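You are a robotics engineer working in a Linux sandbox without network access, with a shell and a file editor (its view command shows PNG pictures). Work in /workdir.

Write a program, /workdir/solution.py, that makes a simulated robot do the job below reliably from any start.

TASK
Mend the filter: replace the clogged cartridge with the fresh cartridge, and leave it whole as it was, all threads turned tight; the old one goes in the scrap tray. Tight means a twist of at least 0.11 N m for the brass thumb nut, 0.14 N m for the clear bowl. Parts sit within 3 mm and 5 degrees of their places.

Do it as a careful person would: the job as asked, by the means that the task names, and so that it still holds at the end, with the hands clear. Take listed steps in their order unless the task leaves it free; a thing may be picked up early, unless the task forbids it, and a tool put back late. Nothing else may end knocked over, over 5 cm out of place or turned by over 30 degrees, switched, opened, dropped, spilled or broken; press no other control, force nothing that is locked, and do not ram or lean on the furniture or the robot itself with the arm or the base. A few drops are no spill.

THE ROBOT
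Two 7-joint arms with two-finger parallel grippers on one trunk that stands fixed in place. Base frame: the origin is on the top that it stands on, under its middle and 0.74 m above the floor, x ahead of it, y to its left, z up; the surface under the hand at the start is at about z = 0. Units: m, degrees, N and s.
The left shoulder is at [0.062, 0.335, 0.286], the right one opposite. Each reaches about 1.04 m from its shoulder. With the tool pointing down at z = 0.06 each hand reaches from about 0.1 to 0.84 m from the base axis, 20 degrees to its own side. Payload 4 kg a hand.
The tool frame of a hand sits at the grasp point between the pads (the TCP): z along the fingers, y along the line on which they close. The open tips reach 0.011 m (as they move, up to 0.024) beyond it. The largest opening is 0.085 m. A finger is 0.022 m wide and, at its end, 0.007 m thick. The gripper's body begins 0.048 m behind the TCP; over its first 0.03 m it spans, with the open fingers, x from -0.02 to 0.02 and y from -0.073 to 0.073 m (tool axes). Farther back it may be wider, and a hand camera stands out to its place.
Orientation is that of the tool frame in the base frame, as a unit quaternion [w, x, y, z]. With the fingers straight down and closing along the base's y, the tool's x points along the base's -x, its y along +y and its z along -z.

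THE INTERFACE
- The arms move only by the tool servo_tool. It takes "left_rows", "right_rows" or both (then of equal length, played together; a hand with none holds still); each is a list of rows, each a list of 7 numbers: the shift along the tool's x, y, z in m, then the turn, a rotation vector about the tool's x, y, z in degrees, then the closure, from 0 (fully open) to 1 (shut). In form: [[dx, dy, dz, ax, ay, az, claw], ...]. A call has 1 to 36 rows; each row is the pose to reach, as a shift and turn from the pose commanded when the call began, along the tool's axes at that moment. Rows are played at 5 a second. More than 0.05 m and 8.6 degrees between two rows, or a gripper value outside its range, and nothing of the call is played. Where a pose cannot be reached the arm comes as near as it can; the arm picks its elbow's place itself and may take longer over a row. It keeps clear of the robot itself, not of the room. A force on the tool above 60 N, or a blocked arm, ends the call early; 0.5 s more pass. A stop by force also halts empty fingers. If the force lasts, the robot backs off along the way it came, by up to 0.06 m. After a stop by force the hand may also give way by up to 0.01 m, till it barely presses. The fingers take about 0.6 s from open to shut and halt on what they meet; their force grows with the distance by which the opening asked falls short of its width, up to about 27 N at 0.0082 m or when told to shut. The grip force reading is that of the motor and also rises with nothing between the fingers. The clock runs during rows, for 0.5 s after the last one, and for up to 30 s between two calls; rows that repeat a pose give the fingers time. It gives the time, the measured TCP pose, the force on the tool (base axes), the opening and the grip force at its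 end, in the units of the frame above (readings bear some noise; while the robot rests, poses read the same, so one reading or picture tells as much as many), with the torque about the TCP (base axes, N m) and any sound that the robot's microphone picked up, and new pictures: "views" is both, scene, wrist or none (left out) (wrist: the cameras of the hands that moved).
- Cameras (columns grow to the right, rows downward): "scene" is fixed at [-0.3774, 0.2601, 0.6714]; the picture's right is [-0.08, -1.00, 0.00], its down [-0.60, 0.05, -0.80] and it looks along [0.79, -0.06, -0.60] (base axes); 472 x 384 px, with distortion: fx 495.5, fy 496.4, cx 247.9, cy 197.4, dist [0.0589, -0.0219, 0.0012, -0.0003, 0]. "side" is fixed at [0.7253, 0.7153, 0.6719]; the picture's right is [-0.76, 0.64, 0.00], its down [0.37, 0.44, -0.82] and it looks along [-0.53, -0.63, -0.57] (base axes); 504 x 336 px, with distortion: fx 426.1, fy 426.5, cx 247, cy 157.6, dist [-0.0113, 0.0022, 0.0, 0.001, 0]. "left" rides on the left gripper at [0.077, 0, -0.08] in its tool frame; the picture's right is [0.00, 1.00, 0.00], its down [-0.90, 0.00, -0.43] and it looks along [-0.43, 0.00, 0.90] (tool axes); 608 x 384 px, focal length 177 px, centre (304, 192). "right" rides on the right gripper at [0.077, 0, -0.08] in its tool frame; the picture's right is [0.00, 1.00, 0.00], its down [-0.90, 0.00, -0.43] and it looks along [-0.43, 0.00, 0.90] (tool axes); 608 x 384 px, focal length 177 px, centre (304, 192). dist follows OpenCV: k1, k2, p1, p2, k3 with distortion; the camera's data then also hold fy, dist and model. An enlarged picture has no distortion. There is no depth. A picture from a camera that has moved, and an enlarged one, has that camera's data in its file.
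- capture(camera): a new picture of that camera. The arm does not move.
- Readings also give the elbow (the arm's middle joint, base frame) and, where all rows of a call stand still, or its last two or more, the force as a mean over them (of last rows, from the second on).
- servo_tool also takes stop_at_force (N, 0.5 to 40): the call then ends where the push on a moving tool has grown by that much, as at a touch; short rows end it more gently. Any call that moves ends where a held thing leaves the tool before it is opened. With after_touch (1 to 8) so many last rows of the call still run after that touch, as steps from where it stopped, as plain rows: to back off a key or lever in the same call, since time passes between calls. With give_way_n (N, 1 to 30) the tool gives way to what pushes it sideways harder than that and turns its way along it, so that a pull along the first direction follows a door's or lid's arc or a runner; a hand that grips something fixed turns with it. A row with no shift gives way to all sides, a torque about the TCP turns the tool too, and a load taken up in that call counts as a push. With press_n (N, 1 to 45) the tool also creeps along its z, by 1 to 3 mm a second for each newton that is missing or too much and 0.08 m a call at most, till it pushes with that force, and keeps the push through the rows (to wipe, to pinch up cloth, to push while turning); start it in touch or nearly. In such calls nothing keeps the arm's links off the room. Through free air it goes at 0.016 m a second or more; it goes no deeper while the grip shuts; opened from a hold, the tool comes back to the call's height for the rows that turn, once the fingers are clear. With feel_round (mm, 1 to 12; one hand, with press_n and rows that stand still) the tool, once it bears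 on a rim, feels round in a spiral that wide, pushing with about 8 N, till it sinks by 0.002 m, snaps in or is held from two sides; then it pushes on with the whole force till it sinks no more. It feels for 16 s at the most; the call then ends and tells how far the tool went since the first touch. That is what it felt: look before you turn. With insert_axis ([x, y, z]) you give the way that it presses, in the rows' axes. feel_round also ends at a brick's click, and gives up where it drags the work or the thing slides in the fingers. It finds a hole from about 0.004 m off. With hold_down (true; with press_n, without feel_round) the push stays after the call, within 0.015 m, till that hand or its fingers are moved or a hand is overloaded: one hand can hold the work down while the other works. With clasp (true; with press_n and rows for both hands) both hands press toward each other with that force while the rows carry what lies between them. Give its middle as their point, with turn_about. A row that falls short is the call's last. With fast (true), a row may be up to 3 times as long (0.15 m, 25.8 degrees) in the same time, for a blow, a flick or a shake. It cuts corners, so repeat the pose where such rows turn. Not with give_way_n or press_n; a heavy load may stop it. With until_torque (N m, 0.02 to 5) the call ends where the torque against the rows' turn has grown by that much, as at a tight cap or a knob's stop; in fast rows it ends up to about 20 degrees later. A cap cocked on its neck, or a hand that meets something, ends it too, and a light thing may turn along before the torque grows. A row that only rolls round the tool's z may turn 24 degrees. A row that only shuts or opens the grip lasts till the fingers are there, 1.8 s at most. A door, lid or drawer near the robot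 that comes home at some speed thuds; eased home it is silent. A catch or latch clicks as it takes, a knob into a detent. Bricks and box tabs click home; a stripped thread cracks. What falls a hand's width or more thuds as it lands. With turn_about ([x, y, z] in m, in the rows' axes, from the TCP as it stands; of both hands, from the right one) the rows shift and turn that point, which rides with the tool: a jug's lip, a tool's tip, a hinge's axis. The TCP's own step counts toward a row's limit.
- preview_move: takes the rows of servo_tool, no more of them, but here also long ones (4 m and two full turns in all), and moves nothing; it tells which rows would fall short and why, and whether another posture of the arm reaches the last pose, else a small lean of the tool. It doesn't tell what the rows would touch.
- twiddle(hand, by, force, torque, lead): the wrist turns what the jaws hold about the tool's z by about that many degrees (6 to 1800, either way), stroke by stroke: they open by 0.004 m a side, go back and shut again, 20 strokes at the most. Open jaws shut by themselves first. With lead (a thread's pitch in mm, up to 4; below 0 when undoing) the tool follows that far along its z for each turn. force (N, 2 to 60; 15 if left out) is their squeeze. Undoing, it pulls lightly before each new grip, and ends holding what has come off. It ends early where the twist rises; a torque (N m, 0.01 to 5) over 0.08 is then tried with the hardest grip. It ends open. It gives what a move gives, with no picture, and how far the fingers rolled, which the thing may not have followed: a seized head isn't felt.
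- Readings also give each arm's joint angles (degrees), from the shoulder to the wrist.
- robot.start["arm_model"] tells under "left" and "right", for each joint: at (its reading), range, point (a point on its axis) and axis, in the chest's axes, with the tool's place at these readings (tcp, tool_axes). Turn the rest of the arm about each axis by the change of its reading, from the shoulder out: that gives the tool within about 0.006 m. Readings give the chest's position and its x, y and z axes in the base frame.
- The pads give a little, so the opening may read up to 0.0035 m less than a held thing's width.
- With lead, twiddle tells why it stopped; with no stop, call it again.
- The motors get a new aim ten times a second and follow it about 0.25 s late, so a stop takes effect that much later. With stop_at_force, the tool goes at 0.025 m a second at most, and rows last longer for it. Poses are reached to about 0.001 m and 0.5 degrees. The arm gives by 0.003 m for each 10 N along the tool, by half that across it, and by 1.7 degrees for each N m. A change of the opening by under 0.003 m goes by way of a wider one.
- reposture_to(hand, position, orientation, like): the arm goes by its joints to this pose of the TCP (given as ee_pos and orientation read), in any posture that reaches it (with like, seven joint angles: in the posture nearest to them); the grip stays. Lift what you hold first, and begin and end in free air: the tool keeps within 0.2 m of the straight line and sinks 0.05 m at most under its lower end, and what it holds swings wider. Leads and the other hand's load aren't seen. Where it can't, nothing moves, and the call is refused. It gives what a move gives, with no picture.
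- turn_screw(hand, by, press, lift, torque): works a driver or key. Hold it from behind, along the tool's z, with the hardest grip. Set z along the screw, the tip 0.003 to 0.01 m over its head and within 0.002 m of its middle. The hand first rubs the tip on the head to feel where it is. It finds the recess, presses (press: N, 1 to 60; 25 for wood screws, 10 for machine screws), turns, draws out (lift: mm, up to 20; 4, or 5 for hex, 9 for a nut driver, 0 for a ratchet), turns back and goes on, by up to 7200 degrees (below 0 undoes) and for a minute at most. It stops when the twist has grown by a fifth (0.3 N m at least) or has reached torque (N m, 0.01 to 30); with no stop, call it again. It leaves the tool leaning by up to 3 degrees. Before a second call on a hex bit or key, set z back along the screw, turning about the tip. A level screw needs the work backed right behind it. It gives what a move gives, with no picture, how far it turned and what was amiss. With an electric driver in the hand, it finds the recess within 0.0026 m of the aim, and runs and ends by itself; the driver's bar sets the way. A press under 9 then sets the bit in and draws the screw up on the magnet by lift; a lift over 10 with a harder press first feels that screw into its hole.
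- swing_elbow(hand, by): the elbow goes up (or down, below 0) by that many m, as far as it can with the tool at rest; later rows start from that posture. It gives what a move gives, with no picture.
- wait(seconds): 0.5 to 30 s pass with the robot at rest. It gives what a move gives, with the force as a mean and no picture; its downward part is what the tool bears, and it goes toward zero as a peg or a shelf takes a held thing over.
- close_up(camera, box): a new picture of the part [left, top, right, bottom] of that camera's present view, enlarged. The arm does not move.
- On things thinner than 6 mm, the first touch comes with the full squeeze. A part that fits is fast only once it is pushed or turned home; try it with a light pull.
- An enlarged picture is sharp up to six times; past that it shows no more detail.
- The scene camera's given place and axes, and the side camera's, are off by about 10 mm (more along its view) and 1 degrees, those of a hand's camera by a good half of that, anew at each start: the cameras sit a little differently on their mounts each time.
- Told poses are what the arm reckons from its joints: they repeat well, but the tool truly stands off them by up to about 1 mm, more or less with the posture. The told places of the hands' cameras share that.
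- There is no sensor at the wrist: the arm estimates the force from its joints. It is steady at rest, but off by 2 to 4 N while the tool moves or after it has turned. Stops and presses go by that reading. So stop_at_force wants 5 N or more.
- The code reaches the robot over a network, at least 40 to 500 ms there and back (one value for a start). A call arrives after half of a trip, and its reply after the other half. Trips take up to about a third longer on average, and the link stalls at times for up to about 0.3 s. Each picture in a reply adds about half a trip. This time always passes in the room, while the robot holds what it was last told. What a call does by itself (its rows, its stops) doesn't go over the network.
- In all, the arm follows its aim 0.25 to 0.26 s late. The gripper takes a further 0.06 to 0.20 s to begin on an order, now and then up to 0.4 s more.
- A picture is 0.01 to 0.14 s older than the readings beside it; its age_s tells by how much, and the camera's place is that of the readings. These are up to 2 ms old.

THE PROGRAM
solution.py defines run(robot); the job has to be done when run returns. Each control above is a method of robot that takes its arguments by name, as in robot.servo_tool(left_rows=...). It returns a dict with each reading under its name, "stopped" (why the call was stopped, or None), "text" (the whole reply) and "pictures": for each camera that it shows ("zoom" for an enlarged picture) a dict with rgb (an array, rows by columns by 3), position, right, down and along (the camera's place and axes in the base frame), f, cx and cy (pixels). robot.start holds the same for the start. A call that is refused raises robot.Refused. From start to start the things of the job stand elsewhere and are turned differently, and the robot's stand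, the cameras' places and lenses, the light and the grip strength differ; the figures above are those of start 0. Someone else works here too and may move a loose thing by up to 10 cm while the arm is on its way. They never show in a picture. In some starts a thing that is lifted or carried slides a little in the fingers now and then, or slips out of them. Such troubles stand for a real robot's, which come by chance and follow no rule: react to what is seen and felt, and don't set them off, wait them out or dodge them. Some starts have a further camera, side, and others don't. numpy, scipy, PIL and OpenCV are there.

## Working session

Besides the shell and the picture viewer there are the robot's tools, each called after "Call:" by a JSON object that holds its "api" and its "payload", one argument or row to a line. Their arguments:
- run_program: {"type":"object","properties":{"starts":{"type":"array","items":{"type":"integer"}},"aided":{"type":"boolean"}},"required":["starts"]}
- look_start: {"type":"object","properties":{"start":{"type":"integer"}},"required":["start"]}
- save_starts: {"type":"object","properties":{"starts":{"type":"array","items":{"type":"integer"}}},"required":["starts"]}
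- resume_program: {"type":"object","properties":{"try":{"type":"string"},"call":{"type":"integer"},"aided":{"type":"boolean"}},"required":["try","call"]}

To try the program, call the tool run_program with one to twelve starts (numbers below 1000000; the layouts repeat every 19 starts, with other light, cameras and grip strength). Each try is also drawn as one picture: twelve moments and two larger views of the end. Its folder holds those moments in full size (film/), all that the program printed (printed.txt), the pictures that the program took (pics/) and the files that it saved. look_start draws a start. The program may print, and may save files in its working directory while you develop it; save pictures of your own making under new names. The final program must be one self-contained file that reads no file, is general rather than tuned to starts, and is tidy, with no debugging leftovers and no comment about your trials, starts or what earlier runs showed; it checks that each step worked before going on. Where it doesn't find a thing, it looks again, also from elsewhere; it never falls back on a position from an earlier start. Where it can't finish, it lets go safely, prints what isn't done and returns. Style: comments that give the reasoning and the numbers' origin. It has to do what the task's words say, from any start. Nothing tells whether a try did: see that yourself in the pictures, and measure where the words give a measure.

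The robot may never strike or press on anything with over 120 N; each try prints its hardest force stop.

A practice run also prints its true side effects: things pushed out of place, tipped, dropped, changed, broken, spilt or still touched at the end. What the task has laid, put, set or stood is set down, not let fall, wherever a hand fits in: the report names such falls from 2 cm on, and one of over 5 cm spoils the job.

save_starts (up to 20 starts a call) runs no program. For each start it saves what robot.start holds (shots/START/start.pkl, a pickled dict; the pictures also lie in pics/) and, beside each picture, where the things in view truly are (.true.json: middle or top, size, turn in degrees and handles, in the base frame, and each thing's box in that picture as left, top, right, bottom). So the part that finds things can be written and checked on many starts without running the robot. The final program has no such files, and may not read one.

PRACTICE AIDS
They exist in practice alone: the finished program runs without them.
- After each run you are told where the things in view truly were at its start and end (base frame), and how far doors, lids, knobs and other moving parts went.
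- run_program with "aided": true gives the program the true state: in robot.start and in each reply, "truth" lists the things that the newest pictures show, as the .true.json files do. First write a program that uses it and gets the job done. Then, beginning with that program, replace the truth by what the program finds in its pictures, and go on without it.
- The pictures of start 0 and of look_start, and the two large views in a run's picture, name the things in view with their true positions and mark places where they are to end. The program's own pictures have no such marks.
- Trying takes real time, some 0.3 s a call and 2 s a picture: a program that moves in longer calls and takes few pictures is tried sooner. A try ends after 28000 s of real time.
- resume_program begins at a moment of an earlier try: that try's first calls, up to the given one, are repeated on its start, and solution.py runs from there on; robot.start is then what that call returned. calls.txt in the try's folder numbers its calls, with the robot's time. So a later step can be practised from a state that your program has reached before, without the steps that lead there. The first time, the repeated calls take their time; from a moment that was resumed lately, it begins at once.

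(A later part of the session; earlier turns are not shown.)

```bash
cd /workdir; cat src/a_head.py src/b_vision.py
```

```text
"""Mend the filter: swap the clogged cartridge for the fresh one and close it up tight.

One arm does the work and sees with its hand camera; the other is moved out of the way.
The order follows from how the filter is built: bowl off, nut off, old cartridge into
the tray, fresh cartridge on the stud, nut on, bowl on.

Every part is round, so one method finds them all, standing, lying or in the fingers: the
outline of a few coloured drums is matched to the pictures. A height map of the bench tells
where there is room for the hand and for parts that are put aside. Each step checks its
result by sight or touch; after a mishap the part is looked for, stood up if it lies, and
the step is done again.

Units are m, degrees and N. Sizes of the parts are those of this kind of filter, measured
in enlarged pictures and by touch; where things stand is always taken from the pictures.
"""
from dataclasses import dataclass
from functools import cached_property
from typing import NamedTuple

import cv2
import numpy as np
from scipy import ndimage
from scipy.optimize import least_squares
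from scipy.spatial.transform import Rotation


class Mishap(Exception):
    """A step went wrong in a way that another attempt may put right."""


class Stuck(Exception):
    """The job cannot be taken any further."""


# ------------------------------------------------------------------ geometry

UP = np.array([0.0, 0.0, 1.0])
FLAT = np.array([1.0, 1.0, 0.0])


def wrap(angle):
    return (angle + 180.0) % 360.0 - 180.0


def level(angle):
    """The horizontal unit vector (or vectors) of that bearing."""
    angle = np.radians(angle)
    return np.stack([np.cos(angle), np.sin(angle), np.zeros_like(angle)], axis=-1)


def bearing(vector):
    return np.degrees(np.arctan2(vector[..., 1], vector[..., 0]))


def length(vector):
    return np.linalg.norm(vector, axis=-1)


def ramp(x, low, high):
    """0 at low, 1 at high, straight in between."""
    return np.clip((x - low) / (high - low), 0, 1)


def combinations(*ranges):
    """Every combination of the values in the ranges, as one flat array for each range."""
    return [grid.ravel() for grid in np.meshgrid(*ranges, indexing="ij")]


# ----------------------------------------------------------------- the parts

class Pose(NamedTuple):
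    """Where a round part is: its middle, and its axis from foot to top."""
    middle: np.ndarray
    axis: np.ndarray


class Drum(NamedTuple):
    """A piece of a part as it looks. low and high run along the axis from the part's middle;
    where they are equal it is an end face, which shows from one side only."""
    colour: str
    radius: float
    low: float
    high: float
    weight: float


@dataclass(frozen=True)
class Part:
    name: str
    width: float         # across the place where it is gripped
    height: float
    seat: float          # height of its foot over the table when it is home
    pinch: float         # the point to grip, along the axis from the middle
    ahead: float         # how far beyond the TCP that point is held
    drums: tuple         # weighted so that a good match scores about 0.6
    lead: float = 0.0    # advance of its thread in one turn
    turns: float = 0.0   # from tight to free
    torque: float = 0.0  # N m to tighten it with
    reversible: bool = False

    @property
    def loose_seat(self):
        """Height of its foot when it rests on the filter with no thread engaged."""
        return self.seat + self.lead * self.turns

    def depth(self, axis):
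        """How far its lowest point lies under its middle."""
        upright = np.minimum(np.abs(axis[..., 2]), 1.0)
        return (self.height * upright + self.width * np.sqrt(1 - upright ** 2)) / 2

    def standing(self, foot):
        return Pose(foot + UP * self.height / 2, UP)


def cartridge(name, pleats):
    """Pleated paper between two like blue caps, 3 mm thick. Held by its upper half, which
    keeps the fingertips above the filter's neck."""
    return Part(name, width=0.034, height=0.052, seat=0.046, pinch=0.012, ahead=0.012, reversible=True,
                drums=(Drum("blue", 0.0166, 0.023, 0.026, 0.4), Drum("blue", 0.0166, -0.026, -0.023, 0.4),
                       Drum("thing", 0.0169, -0.026, 0.026, 0.3), Drum(pleats, 0.0163, -0.023, 0.023, 0.3)))


FRESH = cartridge("fresh cartridge", "grey")
CLOGGED = cartridge("clogged cartridge", "yellow")
# Both torques are about twice what the task asks, so that a weak grip or a coarse torque
# reading still leaves them tight, and no more than where each thread comes to its hard stop.
# The nut is a knurled disc 12 mm thick on a 4 mm collar, which has to point down.
NUT = Part("brass thumb nut", width=0.026, height=0.016, seat=0.098, pinch=0.002, ahead=0.016,
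           lead=0.001, turns=6, torque=0.2,
           drums=(Drum("yellow", 0.0128, -0.004, 0.008, 0.6), Drum("yellow", 0.007, -0.008, -0.004, 0.2),
                  Drum("gold", 0.0128, 0.008, 0.008, 0.3), Drum("gold", 0.0128, -0.004, -0.004, 0.3),
                  Drum("dark", 0.0033, 0.008, 0.008, 0.1), Drum("dark", 0.0033, -0.008, -0.008, 0.1)))
# The bowl's glass is only a haze; what shows well is the dark ring round its mouth.
BOWL = Part("clear bowl", width=0.053, height=0.081, seat=0.046, pinch=0.0095, ahead=0.012,
            lead=0.003, turns=2, torque=0.3,
            drums=(Drum("grey", 0.028, -0.0405, -0.0255, 1.3), Drum("dark", 0.028, -0.0405, -0.0255, 0.7),
                   Drum("grey", 0.026, -0.0255, 0.034, 0.5)))

HEAD_TOP, HEAD_REACH = 0.046, 0.065  # the filter's black head, and the corners of its plate
NECK_TOP, NECK_RADIUS = 0.060, 0.024
STUD_TOP = 0.110
TRAY_HALF, TRAY_RIM, TRAY_FLOOR, TRAY_WALL = np.array([0.075, 0.055]), 0.040, 0.004, 0.008


# -------------------------------------------------------------------- seeing

SEEN = 0.3  # least score of a real match: parts give 0.4 to 0.8, other things up to about 0.2


def chroma(rgb):
    """How green and how warm each pixel is. Ratios of the channels hardly change with shade."""
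    red, green, blue = np.log(cv2.GaussianBlur(np.float32(rgb), (0, 0), 0.7) + 4).transpose(2, 0, 1)
    return green - (red + blue) / 2, red - blue


def sample(image, pixels, outside=0.0):
    """The image at a two-dimensional array of (column, row) places."""
    return cv2.remap(image, np.float32(pixels), None, cv2.INTER_LINEAR,
                     borderMode=cv2.BORDER_CONSTANT, borderValue=outside)


class Camera:
    """The working hand's camera, with what is learnt about it during the job."""

    def __init__(self, arm):
        self.arm = arm
        self.mount = np.zeros(6)  # its shift and turn (radians) from the told place, in its own axes
        self.table = None         # the chroma of the green table, which carries the colour cast
        self.first = View(arm.robot.start["pictures"][arm.hand], self), arm.place, arm.axes

    def picture(self):
        return View(self.arm.robot.capture(camera=self.arm.hand)["pictures"][self.arm.hand], self)

    def close_up(self, point, radius):
        """An enlarged picture of what lies within radius of the point."""
        # The camera rides on the tool, so the first picture's geometry serves for aiming.
        view, place, axes = self.first
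        point = place + axes @ self.arm.axes.T @ (point - self.arm.place)
        size = np.array(view.rgb.shape[1::-1])
        half = np.clip(radius * view.scale(point), size[1] / 12, size[1] / 2)  # sharp up to six times
        middle = np.clip(view.project(point), half, size - half)
        box = [int(edge) for edge in (*(middle - half), *(middle + half))]
        return View(self.arm.robot.close_up(camera=self.arm.hand, box=box)["pictures"]["zoom"], self)

    def learn_table(self, views):
        green, warm = np.concatenate([chroma(view.rgb) for view in views], axis=1)
        table = green > np.percentile(green, 95) - 0.06  # the one large green thing in view
        self.table = np.median(green[table]), np.median(warm[table])

    def calibrate(self, views, nut):
        """Learn the mount from views of the nut from all round; returns the nut's middle.

        An error of the mount turns with the hand while the nut stays, which tells them apart.
        The nut is seen to about 0.4 mm; the mount is said to be off by some 5 mm and 0.7 degrees.
        """
        for leeway in (0.008, 0.002):
            fits = [fit(NUT, [view], Pose(nut, UP), (leeway, leeway, 0)) for view in views]
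            sights = [(view, view.project(pose.middle)) for view, (score, pose) in zip(views, fits) if score > SEEN]

            def misfit(unknowns):
                self.mount = unknowns[:6]
                middle = np.array([*unknowns[6:], nut[2]])
                errors = [(view.project(middle) - pixel) / view.scale(middle) / 0.0004 for view, pixel in sights]
                return np.hstack([unknowns[:3] / 0.005, unknowns[3:6] / np.radians(0.7), *errors])

            best = least_squares(misfit, [*self.mount, *nut[:2]], x_scale=0.005, loss="soft_l1").x
            agreeing = np.sum(length(misfit(best)[6:].reshape(-1, 2)) < 3)
            nut = np.array([*best[6:], nut[2]])
        if agreeing < 0.7 * len(views):
            self.mount = np.zeros(6)
            raise Mishap("the views of the nut do not agree")
        return nut


class View:
    """A picture and the place it was taken from."""

    def __init__(self, picture, camera):
        self.picture, self.camera = picture, camera
        self.rgb = np.asarray(picture["rgb"])
        self.told_axes = np.array([picture[name] for name in ("right", "down", "along")]).T

    @property
    def eye(self):
        return self.picture["position"] + self.told_axes @ self.camera.mount[:3]

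    @property
    def axes(self):
        return self.told_axes @ Rotation.from_rotvec(self.camera.mount[3:]).as_matrix()

    def project(self, points):
        local = (points - self.eye) @ self.axes
        centre = self.picture["cx"], self.picture["cy"]
        return self.picture["f"] * local[..., :2] / np.maximum(local[..., 2:], 0.01) + centre

    def scale(self, point):
        """Pixels to the metre at that point."""
        return self.picture["f"] / max((point - self.eye) @ self.axes[:, 2], 0.05)

    @cached_property
    def colours(self):
        """For each colour, a map from 0 to 1 of how much each pixel has it.

        Against the table, brass and the tray are warmer by 0.5 or more, the caps colder by 0.4
        or more, and grey things lack its green. "gold" is brass that faces up: the nut's side
        mirrors the table and looks olive. Brass under the lamp is bleached, so glare counts too.
        """
        green, warm = chroma(self.rgb)
        green, warm = green - self.camera.table[0], warm - self.camera.table[1]
        yellow = np.maximum(ramp(warm, 0.1, 0.4), self.rgb[..., :2].min(axis=2) > 235)
        gold = yellow * np.maximum(ramp(warm / 2 - green, 0.2, 0.45), ramp(self.rgb[..., 0], 170.0, 220.0))
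        blue = ramp(-warm, 0.08, 0.38)
        pale = ramp(-green, 0, self.camera.table[0])
        maps = {"yellow": yellow, "gold": gold, "blue": blue, "grey": pale * (1 - yellow) * (1 - blue),
                "thing": np.maximum.reduce([pale, yellow, blue]),
                "dark": -0.7 * np.log(self.rgb.max(axis=2) + 8.0)}  # a step of 1 is four times darker
        return {name: np.float32(image) for name, image in maps.items()}

    def shows(self, colour, points, outside=0.0):
        """That colour's map at a two-dimensional array of points in the room."""
        return sample(self.colours[colour], self.project(points), outside)


def outline(view, drum, middles, axes):
    """The drum's silhouette for many poses of its part: two arcs and two straight sides."""
    half = (drum.high - drum.low) / 2
    middles = middles + axes * (drum.high + drum.low) / 2
    sight = view.eye - middles
    rise = np.sum(sight * axes, axis=1, keepdims=True)
    toward = sight - rise * axes + 1e-9
    distance = length(toward)[:, None]
    toward /= distance
    limb = np.arccos(np.minimum(drum.radius / distance, 1.0))  # the wall shows this far round each way
    arc, side = np.arange(14) / 14, np.arange(5) / 5
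    # An end whose face shows is bounded by its far arc, the other end by its near arc.
    angles = np.hstack([limb + 2 * arc * (np.pi * (rise > half) - limb), np.tile(-limb, len(side)),
                        -limb - 2 * arc * (np.pi * (rise < -half) - limb), np.tile(limb, len(side))])[..., None]
    heights = half * np.hstack([np.ones_like(arc), 1 - 2 * side, -np.ones_like(arc), 2 * side - 1])[:, None]
    spokes = np.cos(angles) * toward[:, None] + np.sin(angles) * np.cross(axes, toward)[:, None]
    return view.project(middles[:, None] + heights * axes[:, None] + drum.radius * spokes)


def matcher(part, views, near, grain):
    """A function that scores poses near a point: how much more of each drum's colour lies just
    inside its outline than just outside. grain is how far to each side it looks, in m."""
    layers = []
    for view in views:
        step = max(grain * view.scale(near), 0.8)
        maps = {colour: cv2.GaussianBlur(view.colours[colour], (0, 0), step / 2)
                for colour in {drum.colour for drum in part.drums}}
        layers += [(view, drum, maps[drum.colour], step) for drum in part.drums]

    def match(middles, axes):
        middles, axes = np.atleast_2d(middles, axes)
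        total = np.zeros(len(middles))
        for view, drum, image, step in layers:
            corners = outline(view, drum, middles, axes)
            sides = np.roll(corners, -1, axis=1) - corners
            sizes = length(sides) + 1e-9
            points = corners + sides / 2
            out = sides[..., ::-1] * [step, -step] / sizes[..., None]
            out *= np.sign(np.sum(out * (points - points.mean(axis=1, keepdims=True)), axis=2, keepdims=True))
            contrast = np.nan_to_num(sample(image, points - out, np.nan) - sample(image, points + out, np.nan))
            in_sight = drum.high > drum.low or np.sum((view.eye - middles) * axes, axis=1) / drum.high > 1
            total += in_sight * drum.weight * np.average(np.clip(contrast, -1, 1), axis=1, weights=sizes)
        return total / len(views)

    return match


def fit(part, views, guess, shift, turn=(0, 0, 0), frame=np.eye(3), grains=(0.004, 0.0015, 0.0007)):
    """The best (score, pose) near a guess that may be off by about shift and turn along and
    about the frame's axes. Poses are drawn round the best so far, from coarse grain to fine."""
    random = np.random.default_rng(0)
    leeway = np.array([*shift, *np.radians(turn)])
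    mean, spread = np.zeros(6), np.eye(6)

    def poses(steps):
        steps = steps * leeway
        turns = Rotation.from_rotvec(steps[..., 3:] @ frame.T)
        return Pose(guess.middle + steps[..., :3] @ frame.T, turns.as_matrix() @ guess.axis)

    for grain in grains:
        match = matcher(part, views, guess.middle, grain)
        for _ in range(4):
            steps = random.multivariate_normal(mean, spread, 160) * (leeway > 0)
            # The slight pull toward the guess settles what the pictures leave open.
            best = steps[np.argsort(0.002 * np.sum(steps ** 2, axis=1) - match(*poses(steps)))[:16]]
            spread = 0.8 * (best - mean).T @ (best - mean) / len(best) + 0.2 * spread
            mean = best.mean(axis=0)
    return float(match(*poses(mean))[0]), poses(mean)


RESTING_AXES = np.vstack([UP, -UP, level(np.arange(0, 360, 30))])


def guesses(part, views, floors, count, axes=RESTING_AXES):
    """The best few (score, pose), well apart, for a part that rests on one of the floor points."""
    if not len(floors):
        return []
    floor, axis = combinations(np.arange(len(floors)), np.arange(len(axes)))
    axes = axes[axis]
    middles = floors[floor] + np.outer(part.depth(axes), UP)
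    match = matcher(part, views, np.median(middles, axis=0), 0.005)
    scores = np.hstack([match(middles[i:i + 2000], axes[i:i + 2000]) for i in range(0, len(axes), 2000)])
    found = []
    while len(found) < count and scores.max() > 0:
        best = scores.argmax()
        found.append((scores[best], Pose(middles[best], axes[best])))
        scores[length(middles - middles[best]) < part.width] = 0
    return found
```

```bash
cd /workdir; cat src/c_bench.py src/d_arm.py
```

```text
# ----------------------------------------------------------------- the bench

CELL = 0.005
CORNER = np.array([-0.3, -0.7, 0.0])  # the map covers all that the arms can reach of the table
GRID = CORNER + CELL * np.moveaxis(np.mgrid[:230, :280, :1], 0, -1)[:, :, 0]
TALLEST = 0.27  # the leaflet; only walls and the robot itself are taller
LEVELS = np.arange(0, TALLEST + 0.04, CELL)


class Tray(NamedTuple):
    middle: np.ndarray
    yaw: float

    def inset(self, points):
        """How far inside the tray's outer edge the points lie, seen from above."""
        local = (points - self.middle) @ level(np.array([self.yaw, self.yaw + 90])).T
        return np.min(TRAY_HALF - np.abs(local), axis=-1)


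def find_nut(views):
    """Where the nut stands on the filter, roughly: the place on which most views agree. Each is
    searched on its own, since they may differ by 30 mm till the camera is calibrated."""
    seats, sights = GRID + UP * NUT.seat, []
    for view in views:
        yellow = view.shows("yellow", seats + UP * NUT.height) > 0.5
        sights += guesses(NUT, [view], seats[yellow], 4, UP[None])
    if not sights:
        raise Mishap("nothing of brass is to be seen")
    scores, places = np.array([score for score, _ in sights]), np.array([pose.middle for _, pose in sights])
    support = (length(places - places[:, None]) < 0.03) * scores ** 3  # one good match outweighs several poor ones
    return np.average(places, axis=0, weights=support[support.sum(axis=1).argmax()])


def find_tray(views):
    """The rectangle of the tray's size that looks yellow from its floor up to its rim, or None."""
    yellow = np.mean([view.shows("yellow", GRID + UP * TRAY_RIM) * view.shows("yellow", GRID + UP * 0.01)
                      for view in views], axis=0)
    patch = GRID[:45, :45] - GRID[22, 22]
    best, tray = 0.4, None  # the fingers and their load may hide half of it
    for yaw in range(0, 180, 5):
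        inset = Tray(np.zeros(3), yaw).inset(patch)
        inside, around = inset > 0, (inset <= 0) & (inset > -0.015)
        scores = cv2.filter2D(yellow, -1, inside / inside.sum() - around / around.sum())
        if scores.max() > best:
            best, tray = scores.max(), Tray(GRID.reshape(-1, 3)[scores.argmax()], yaw)
    return tray


class Bench:
    """What is known to stand on the table."""

    def __init__(self):
        self.filter = None    # the foot of its axis
        self.tray = None
        self.parts = {}       # the pose of each part that is neither held nor lost
        self.bad_spots = []   # places that proved not to be bare
        self.sightings = np.zeros((len(LEVELS), *GRID.shape[:2]), np.uint8)

    def carve(self, view):
        """Wherever bare table is seen, the whole line of sight to it is empty."""
        bare = cv2.erode(np.float32(view.colours["thing"] < 0.35), np.ones((2, 2)))
        for count, z in zip(self.sightings, LEVELS):
            count += sample(bare, view.project(GRID + UP * z)) > 0.9

    def carved_heights(self):
        # Two sightings, since pale things may mirror the green in one view. A gap under 35 mm
        # (seven levels) does not count as room: the table also shows beneath the hoses.
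        empty = ndimage.minimum_filter1d(self.sightings >= 2, 7, axis=0, origin=-3)
        empty[LEVELS >= TALLEST] = True
        return np.float32(LEVELS[empty.argmax(axis=0)])

    @cached_property
    def table(self):
        """The cells that are on the table: all within the outline of its bare top."""
        patches, _ = ndimage.label(ndimage.binary_opening(self.carved_heights() == 0, iterations=4))
        top = patches == np.bincount(patches[patches > 0]).argmax()
        return cv2.fillConvexPoly(np.uint8(top), cv2.convexHull(cv2.findNonZero(np.uint8(top))), 1) > 0

    @cached_property
    def height_limit(self):
        """Carving overrates whatever hides the table behind it; this bounds it near the filter.
        The leaflet leans away from the filter, rising 1.4 for each 1 of its depth."""
        taken = np.float32(self.carved_heights() > 0)
        spokes, distance = GRID - self.filter, length(GRID - self.filter)
        hidden = np.mean([sample(taken, (self.filter + share * spokes - CORNER)[..., 1::-1] / CELL)
                          for share in np.linspace(0, 1, 60)], axis=0)
        return np.select([distance < HEAD_REACH, distance < 0.3], [HEAD_TOP, 1.4 * hidden * distance], TALLEST)

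    def footprint(self, part, margin):
        middle, axis = self.parts[part]
        lean = length(axis * FLAT)
        along, across = np.abs((GRID - middle) @ level(bearing(axis) + np.array([0, 90])).T).transpose(2, 0, 1)
        beyond = np.maximum(along - lean * part.height / 2, 0)
        radius = part.width / 2
        return np.hypot(beyond / (radius * abs(axis[2]) + margin), across / (radius + margin)) < 1

    def heights(self, without=None):
        """The height of what stands on each cell, leaving out the part that the hand is after."""
        heights = np.minimum(self.carved_heights(), self.height_limit)
        if without in self.parts:
            heights[self.footprint(without, 0.008) & (heights > 0.03)] = 0  # hoses are lower, and stay
        inset, from_axis = self.tray.inset(GRID), length(GRID - self.filter)
        heights[inset > -0.012] = 0
        known = [(inset > -CELL, np.where(inset > TRAY_WALL + CELL, 0, TRAY_RIM)),
                 (from_axis < NECK_RADIUS, NECK_TOP), (from_axis < CELL, STUD_TOP),
                 (length(GRID - [0.01, 0, 0]) < 0.05, 0.11),                 # the foot of the robot's post
                 (length(np.abs(GRID - [0.06, 0, 0]) - [0, 0.33, 0]) < 0.05, TALLEST),  # the arms' bases
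                 (~self.table, np.inf)]                                      # a wall may stand at any edge
        known += [(length(GRID - spot) < 0.03, HEAD_TOP) for spot in self.bad_spots]
        known += [(self.footprint(part, 0.002), pose.middle[2] + part.depth(pose.axis))
                  for part, pose in self.parts.items() if part is not without]
        for cells, height in known:
            heights = np.maximum(heights, np.where(cells, height, 0))
        return heights

    def room(self, without=None):
        """A function that gives, for points, the level distance to the nearest thing as high."""
        heights = self.heights(without)
        distances = np.array([cv2.distanceTransform(np.uint8(heights <= z + CELL / 2), cv2.DIST_L2, 5)
                              - cv2.distanceTransform(np.uint8(heights > z + CELL / 2), cv2.DIST_L2, 5)
                              for z in LEVELS])

        def distance(points):
            cells = np.clip(np.rint((points - CORNER) / CELL).astype(int), 0, np.roll(distances.shape, -1) - 1)
            return CELL * (distances[cells[..., 2], cells[..., 0], cells[..., 1]] - 0.5)

        return distance

    def is_on_filter(self, part):
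        pose = self.parts.get(part)
        return pose is not None and length(pose.middle * FLAT - self.filter) < 0.003 and pose.axis[2] > 0.99

    def floors(self, views):
        """Points on which a stray part may rest: wherever the views show something on the
        table, and at any height on the filter."""
        taken = np.mean([view.shows("thing", GRID + UP * 0.012, 0.4) for view in views], axis=0) > 0.45
        on_table = ndimage.binary_dilation(taken) & self.table & (self.heights() < 0.1)
        on_filter = GRID[length(GRID - self.filter) < 0.035][::2]
        return np.vstack([GRID[on_table][::2], *(on_filter + UP * z for z in (HEAD_TOP, NECK_TOP, NUT.loose_seat))])


# ------------------------------------------------------------------- the arm

WIDEST = 0.085
WRIST = 0.31                 # from the TCP back to the wrist's centre, by the arm model
REACH = 0.26, 0.715          # of that centre from the shoulder, a little inside the elbow's range
MOST_ROLL = 135              # of the last joint's 175; the rest is for when the elbow swings
PITCHES = -30, 60            # leaning farther, the camera or the gripper's body meets the table
ALOFT = 0.34                 # at this height the fingers pass over all that is on the table
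GUARD = 10                   # N: well above the 4 N by which the force reading wanders


class Stance(NamedTuple):
    """A pose of the tool (or an array of them) in which the fingers close along a level line.
    heading is the bearing of the camera's side; pitch swings the fingertips toward that side."""
    place: np.ndarray
    heading: float
    pitch: float = 0.0

    @property
    def axes(self):
        angles = np.stack(np.broadcast_arrays(self.heading, 180.0, self.pitch), axis=-1)
        return Rotation.from_euler("ZXY", angles, degrees=True).as_matrix()

    def moved(self, shift):
        return self._replace(place=self.place + shift)

    def backed(self, distance):
        return self.moved(-distance * self.axes[..., 2])

    def select(self, index):
        return Stance(*(field[index] for field in self))


def tip_reach(opening):
    """How far the fingertips reach past the TCP: 24 mm shut, 11 mm open, on an arc between."""
    return 0.024 - 0.013 * (opening / WIDEST) ** 2


def tip_depth(opening, pitch):
    """How far under the TCP the lowest corner of a fingertip is; a finger is 22 mm wide."""
    return tip_reach(opening) * np.cos(np.radians(pitch)) + 0.011 * np.abs(np.sin(np.radians(pitch)))


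def hand_balls(opening):
    """The hand and wrist as balls: x, y, z in the tool frame, and radius."""
    pad, tip = opening / 2, tip_reach(opening)
    half = [(x, pad + 0.003, tip - 0.004, 0.004) for x in (-0.007, 0, 0.007)]               # fingertip
    half += [(x, pad + 0.007, z, 0.007) for x in (-0.005, 0.005) for z in (0.004, -0.008)]  # finger
    half += [(0, pad + 0.015, -0.035, 0.018), (0, 0.05, -0.068, 0.022)]                     # its links
    half += [(0.055, 0.025, -0.165, 0.025)]                                                 # wrist's housing
    middle = [(0, 0, -0.07, 0.022), (0.083, 0, -0.095, 0.028)]                              # palm, camera
    middle += [(0, 0, z, 0.047) for z in np.linspace(-0.125, -WRIST, 5)]
    return np.vstack([half, np.array(half) * [1, -1, 1, 1], middle])


def load_balls(part, hold):
    """A held part as small balls round its two ends and its waist."""
    radius = 0.006
    across = np.cross(hold.axis, [0, 1, 0])
    spokes = np.vstack([np.zeros(3), level(np.arange(0, 360, 45))[:, :2] @ [across, [0, 1, 0]]])
    return np.array([[*(hold.middle + end * (part.height / 2 - radius) * hold.axis
                        + (part.width / 2 - radius) * spoke), radius] for end in (-1, 0, 1) for spoke in spokes])


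def clearance(room, stance, balls):
    """The least level gap between the balls and anything as high as their undersides."""
    centres = stance.place[..., None, :] + balls[:, :3] @ np.swapaxes(stance.axes, -1, -2)
    return np.min(room(centres - np.outer(balls[:, 3], UP)) - balls[:, 3], axis=-1)


class Arm:
    def __init__(self, robot, hand):
        self.robot, self.hand, self.reply = robot, hand, robot.start
        self.side = 1 if hand == "left" else -1
        self.shoulder = np.array([0.06, 0.33 * self.side, 0.286])
        self.claw = 0.0
        self.laden = False

    def reading(self, name):
        return np.array(self.reply[f"{self.hand}_{name}"])

    @property
    def place(self):
        return self.reading("ee_pos")

    @property
    def axes(self):
        return Rotation.from_quat(np.roll(self.reading("orientation"), -1)).as_matrix()

    @property
    def stance(self):
        _, closing, fingers = self.axes.T
        heading = bearing(closing) + 90
        return Stance(self.place, heading, np.degrees(np.arctan2(fingers @ level(heading), -fingers[2])))

    def azimuth(self, place):
        return bearing(place - self.shoulder)

    def roll(self, stance):
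        """The last joint is in the middle of its range when the camera faces away from the shoulder."""
        return wrap(stance.heading - self.azimuth(stance.place))

    def rolled(self, place, roll, pitch=0.0):
        return Stance(place, self.azimuth(place) + roll, pitch)

    def reaches(self, stance):
        span = length(stance.backed(WRIST).place - self.shoulder)
        return (span > REACH[0]) & (span < REACH[1]) & (np.abs(self.roll(stance)) <= MOST_ROLL)

    def sweep(self, goal):
        """Stances from here to the goal on a curve round the shoulder, which avoids both the
        zone next to the shoulder and the ends of the last joint's range."""
        here = self.stance
        roll, joint = self.roll(here), -self.side * self.reading("joint angles")[6]
        if abs(roll) > 150:  # near a half turn only the joint tells which way round the hand is
            roll = joint + wrap(roll - joint)
        ends = [[length((s.place - self.shoulder) * FLAT), self.azimuth(s.place), s.place[2], r, s.pitch]
                for s, r in ((here, roll), (goal, self.roll(goal)))]
        radius, azimuth, z, roll, pitch = np.linspace(*ends, 40).T
        return Stance(self.shoulder * FLAT + radius[:, None] * level(azimuth) + np.outer(z, UP), azimuth + roll, pitch)

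    def spaced(self, path, step, turn):
        """The way from here along a path, cut into even steps no longer than step and turn."""
        points = np.vstack([np.hstack(self.stance), np.column_stack([np.atleast_2d(path.place), *path[1:]])])
        points[:, 3] = np.unwrap(points[:, 3], period=360)
        change = np.diff(points, axis=0)
        effort = np.cumsum([0, *np.maximum(length(change[:, :3]) / step, length(change[:, 3:]) / turn) + 1e-6])
        marks = np.linspace(0, effort[-1], int(effort[-1]) + 2)[1:]
        points = np.column_stack([np.interp(marks, effort, column) for column in points.T])
        return Stance(points[:, :3], points[:, 3], points[:, 4])

    def rows(self, path):
        """A path as shifts and turns from the present pose, with no jump at a half turn."""
        turns = Rotation.from_matrix(self.axes.T @ path.axes).as_rotvec(degrees=True)
        for before, turn in zip(turns, turns[1:]):
            if length(turn - before) > 180:
                turn *= 1 - 360 / length(turn)
        return np.hstack([(path.place - self.place) @ self.axes, turns])

    def order(self, rows):
        return {f"{self.hand}_rows": [[*map(float, row), self.claw] for row in rows]}

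    def can_follow(self, path):
        rows = self.rows(self.spaced(path, 0.06, 20))
        rows = rows[np.unique(np.linspace(0, len(rows) - 1, 36).astype(int))]  # a call takes 36 rows
        return "every row is in reach" in self.robot.preview_move(**self.order(rows))["text"]

    def servo(self, rows, **options):
        """Play rows of shifts and turns; returns why they were stopped, if they were."""
        self.reply = self.robot.servo_tool(**self.order(rows), **options)
        # The thinnest way to hold any part is the nut's 12 mm disc.
        if self.laden and ("left the tool" in self.reply["text"] or self.reading("opening") < 0.008):
            self.laden = False
            raise Mishap("it slipped out of the fingers")
        return self.reply["stopped"]

    def follow(self, path, step=0.03, **options):
        """Move along a path, or straight to a stance; returns why it was stopped, if it was."""
        path = self.spaced(path, step, 7)  # a row may turn 8.6 degrees
        for first in range(0, len(path.place), 18):
            leg = path.select(slice(first, first + 18))
            if self.servo(self.rows(leg), **options):
                return self.reply["stopped"]
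            if length(self.place - leg.place[-1]) > 0.008 or abs(wrap(self.stance.heading - leg.heading[-1])) > 4:
                raise Mishap("the arm fell short of its aim")
        return None

    def move(self, path, step=0.03, **options):
        """Like follow, where nothing should be in the way."""
        if self.follow(path, step, **options):
            raise Mishap(f"the hand was stopped on its way ({self.reply['stopped']})")

    def creep(self, stance):
        self.move(stance, 0.005, stop_at_force=GUARD)

    def settle(self, stance, within=0.0005):
        """Take out the millimetre that friction in the joints leaves after a move."""
        for _ in range(3):
            if length(stance.place - self.place) < within and np.abs(stance.axes - self.axes).max() < 0.012:
                break
            self.move(stance)

    def open_to(self, width):
        self.claw = float(np.clip(1 - width / WIDEST, 0, 1))
        self.servo([np.zeros(6)])

    def spin(self, angle, lead=0.0, about=np.zeros(3), step=23, **options):
        """Roll about a line along the fingers, clockwise from above, advancing by lead a turn."""
        angles = np.linspace(0, angle, int(abs(angle) / step) + 2)[1:]  # a pure roll may take 24 a row
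        turns = np.outer(angles, UP)
        shifts = about - Rotation.from_rotvec(turns, degrees=True).as_matrix() @ about + turns * lead / 360
        if self.servo(np.hstack([shifts, turns]), **options):
            raise Mishap(f"the turn was stopped ({self.reply['stopped']})")

    def raise_elbow(self):
        """Rolling the hand swings the elbow out bit by bit, and a wall may be near."""
        if abs(self.reading("joint angles")[2]) > 10:
            self.reply = self.robot.swing_elbow(hand=self.hand, by=0.3)
```

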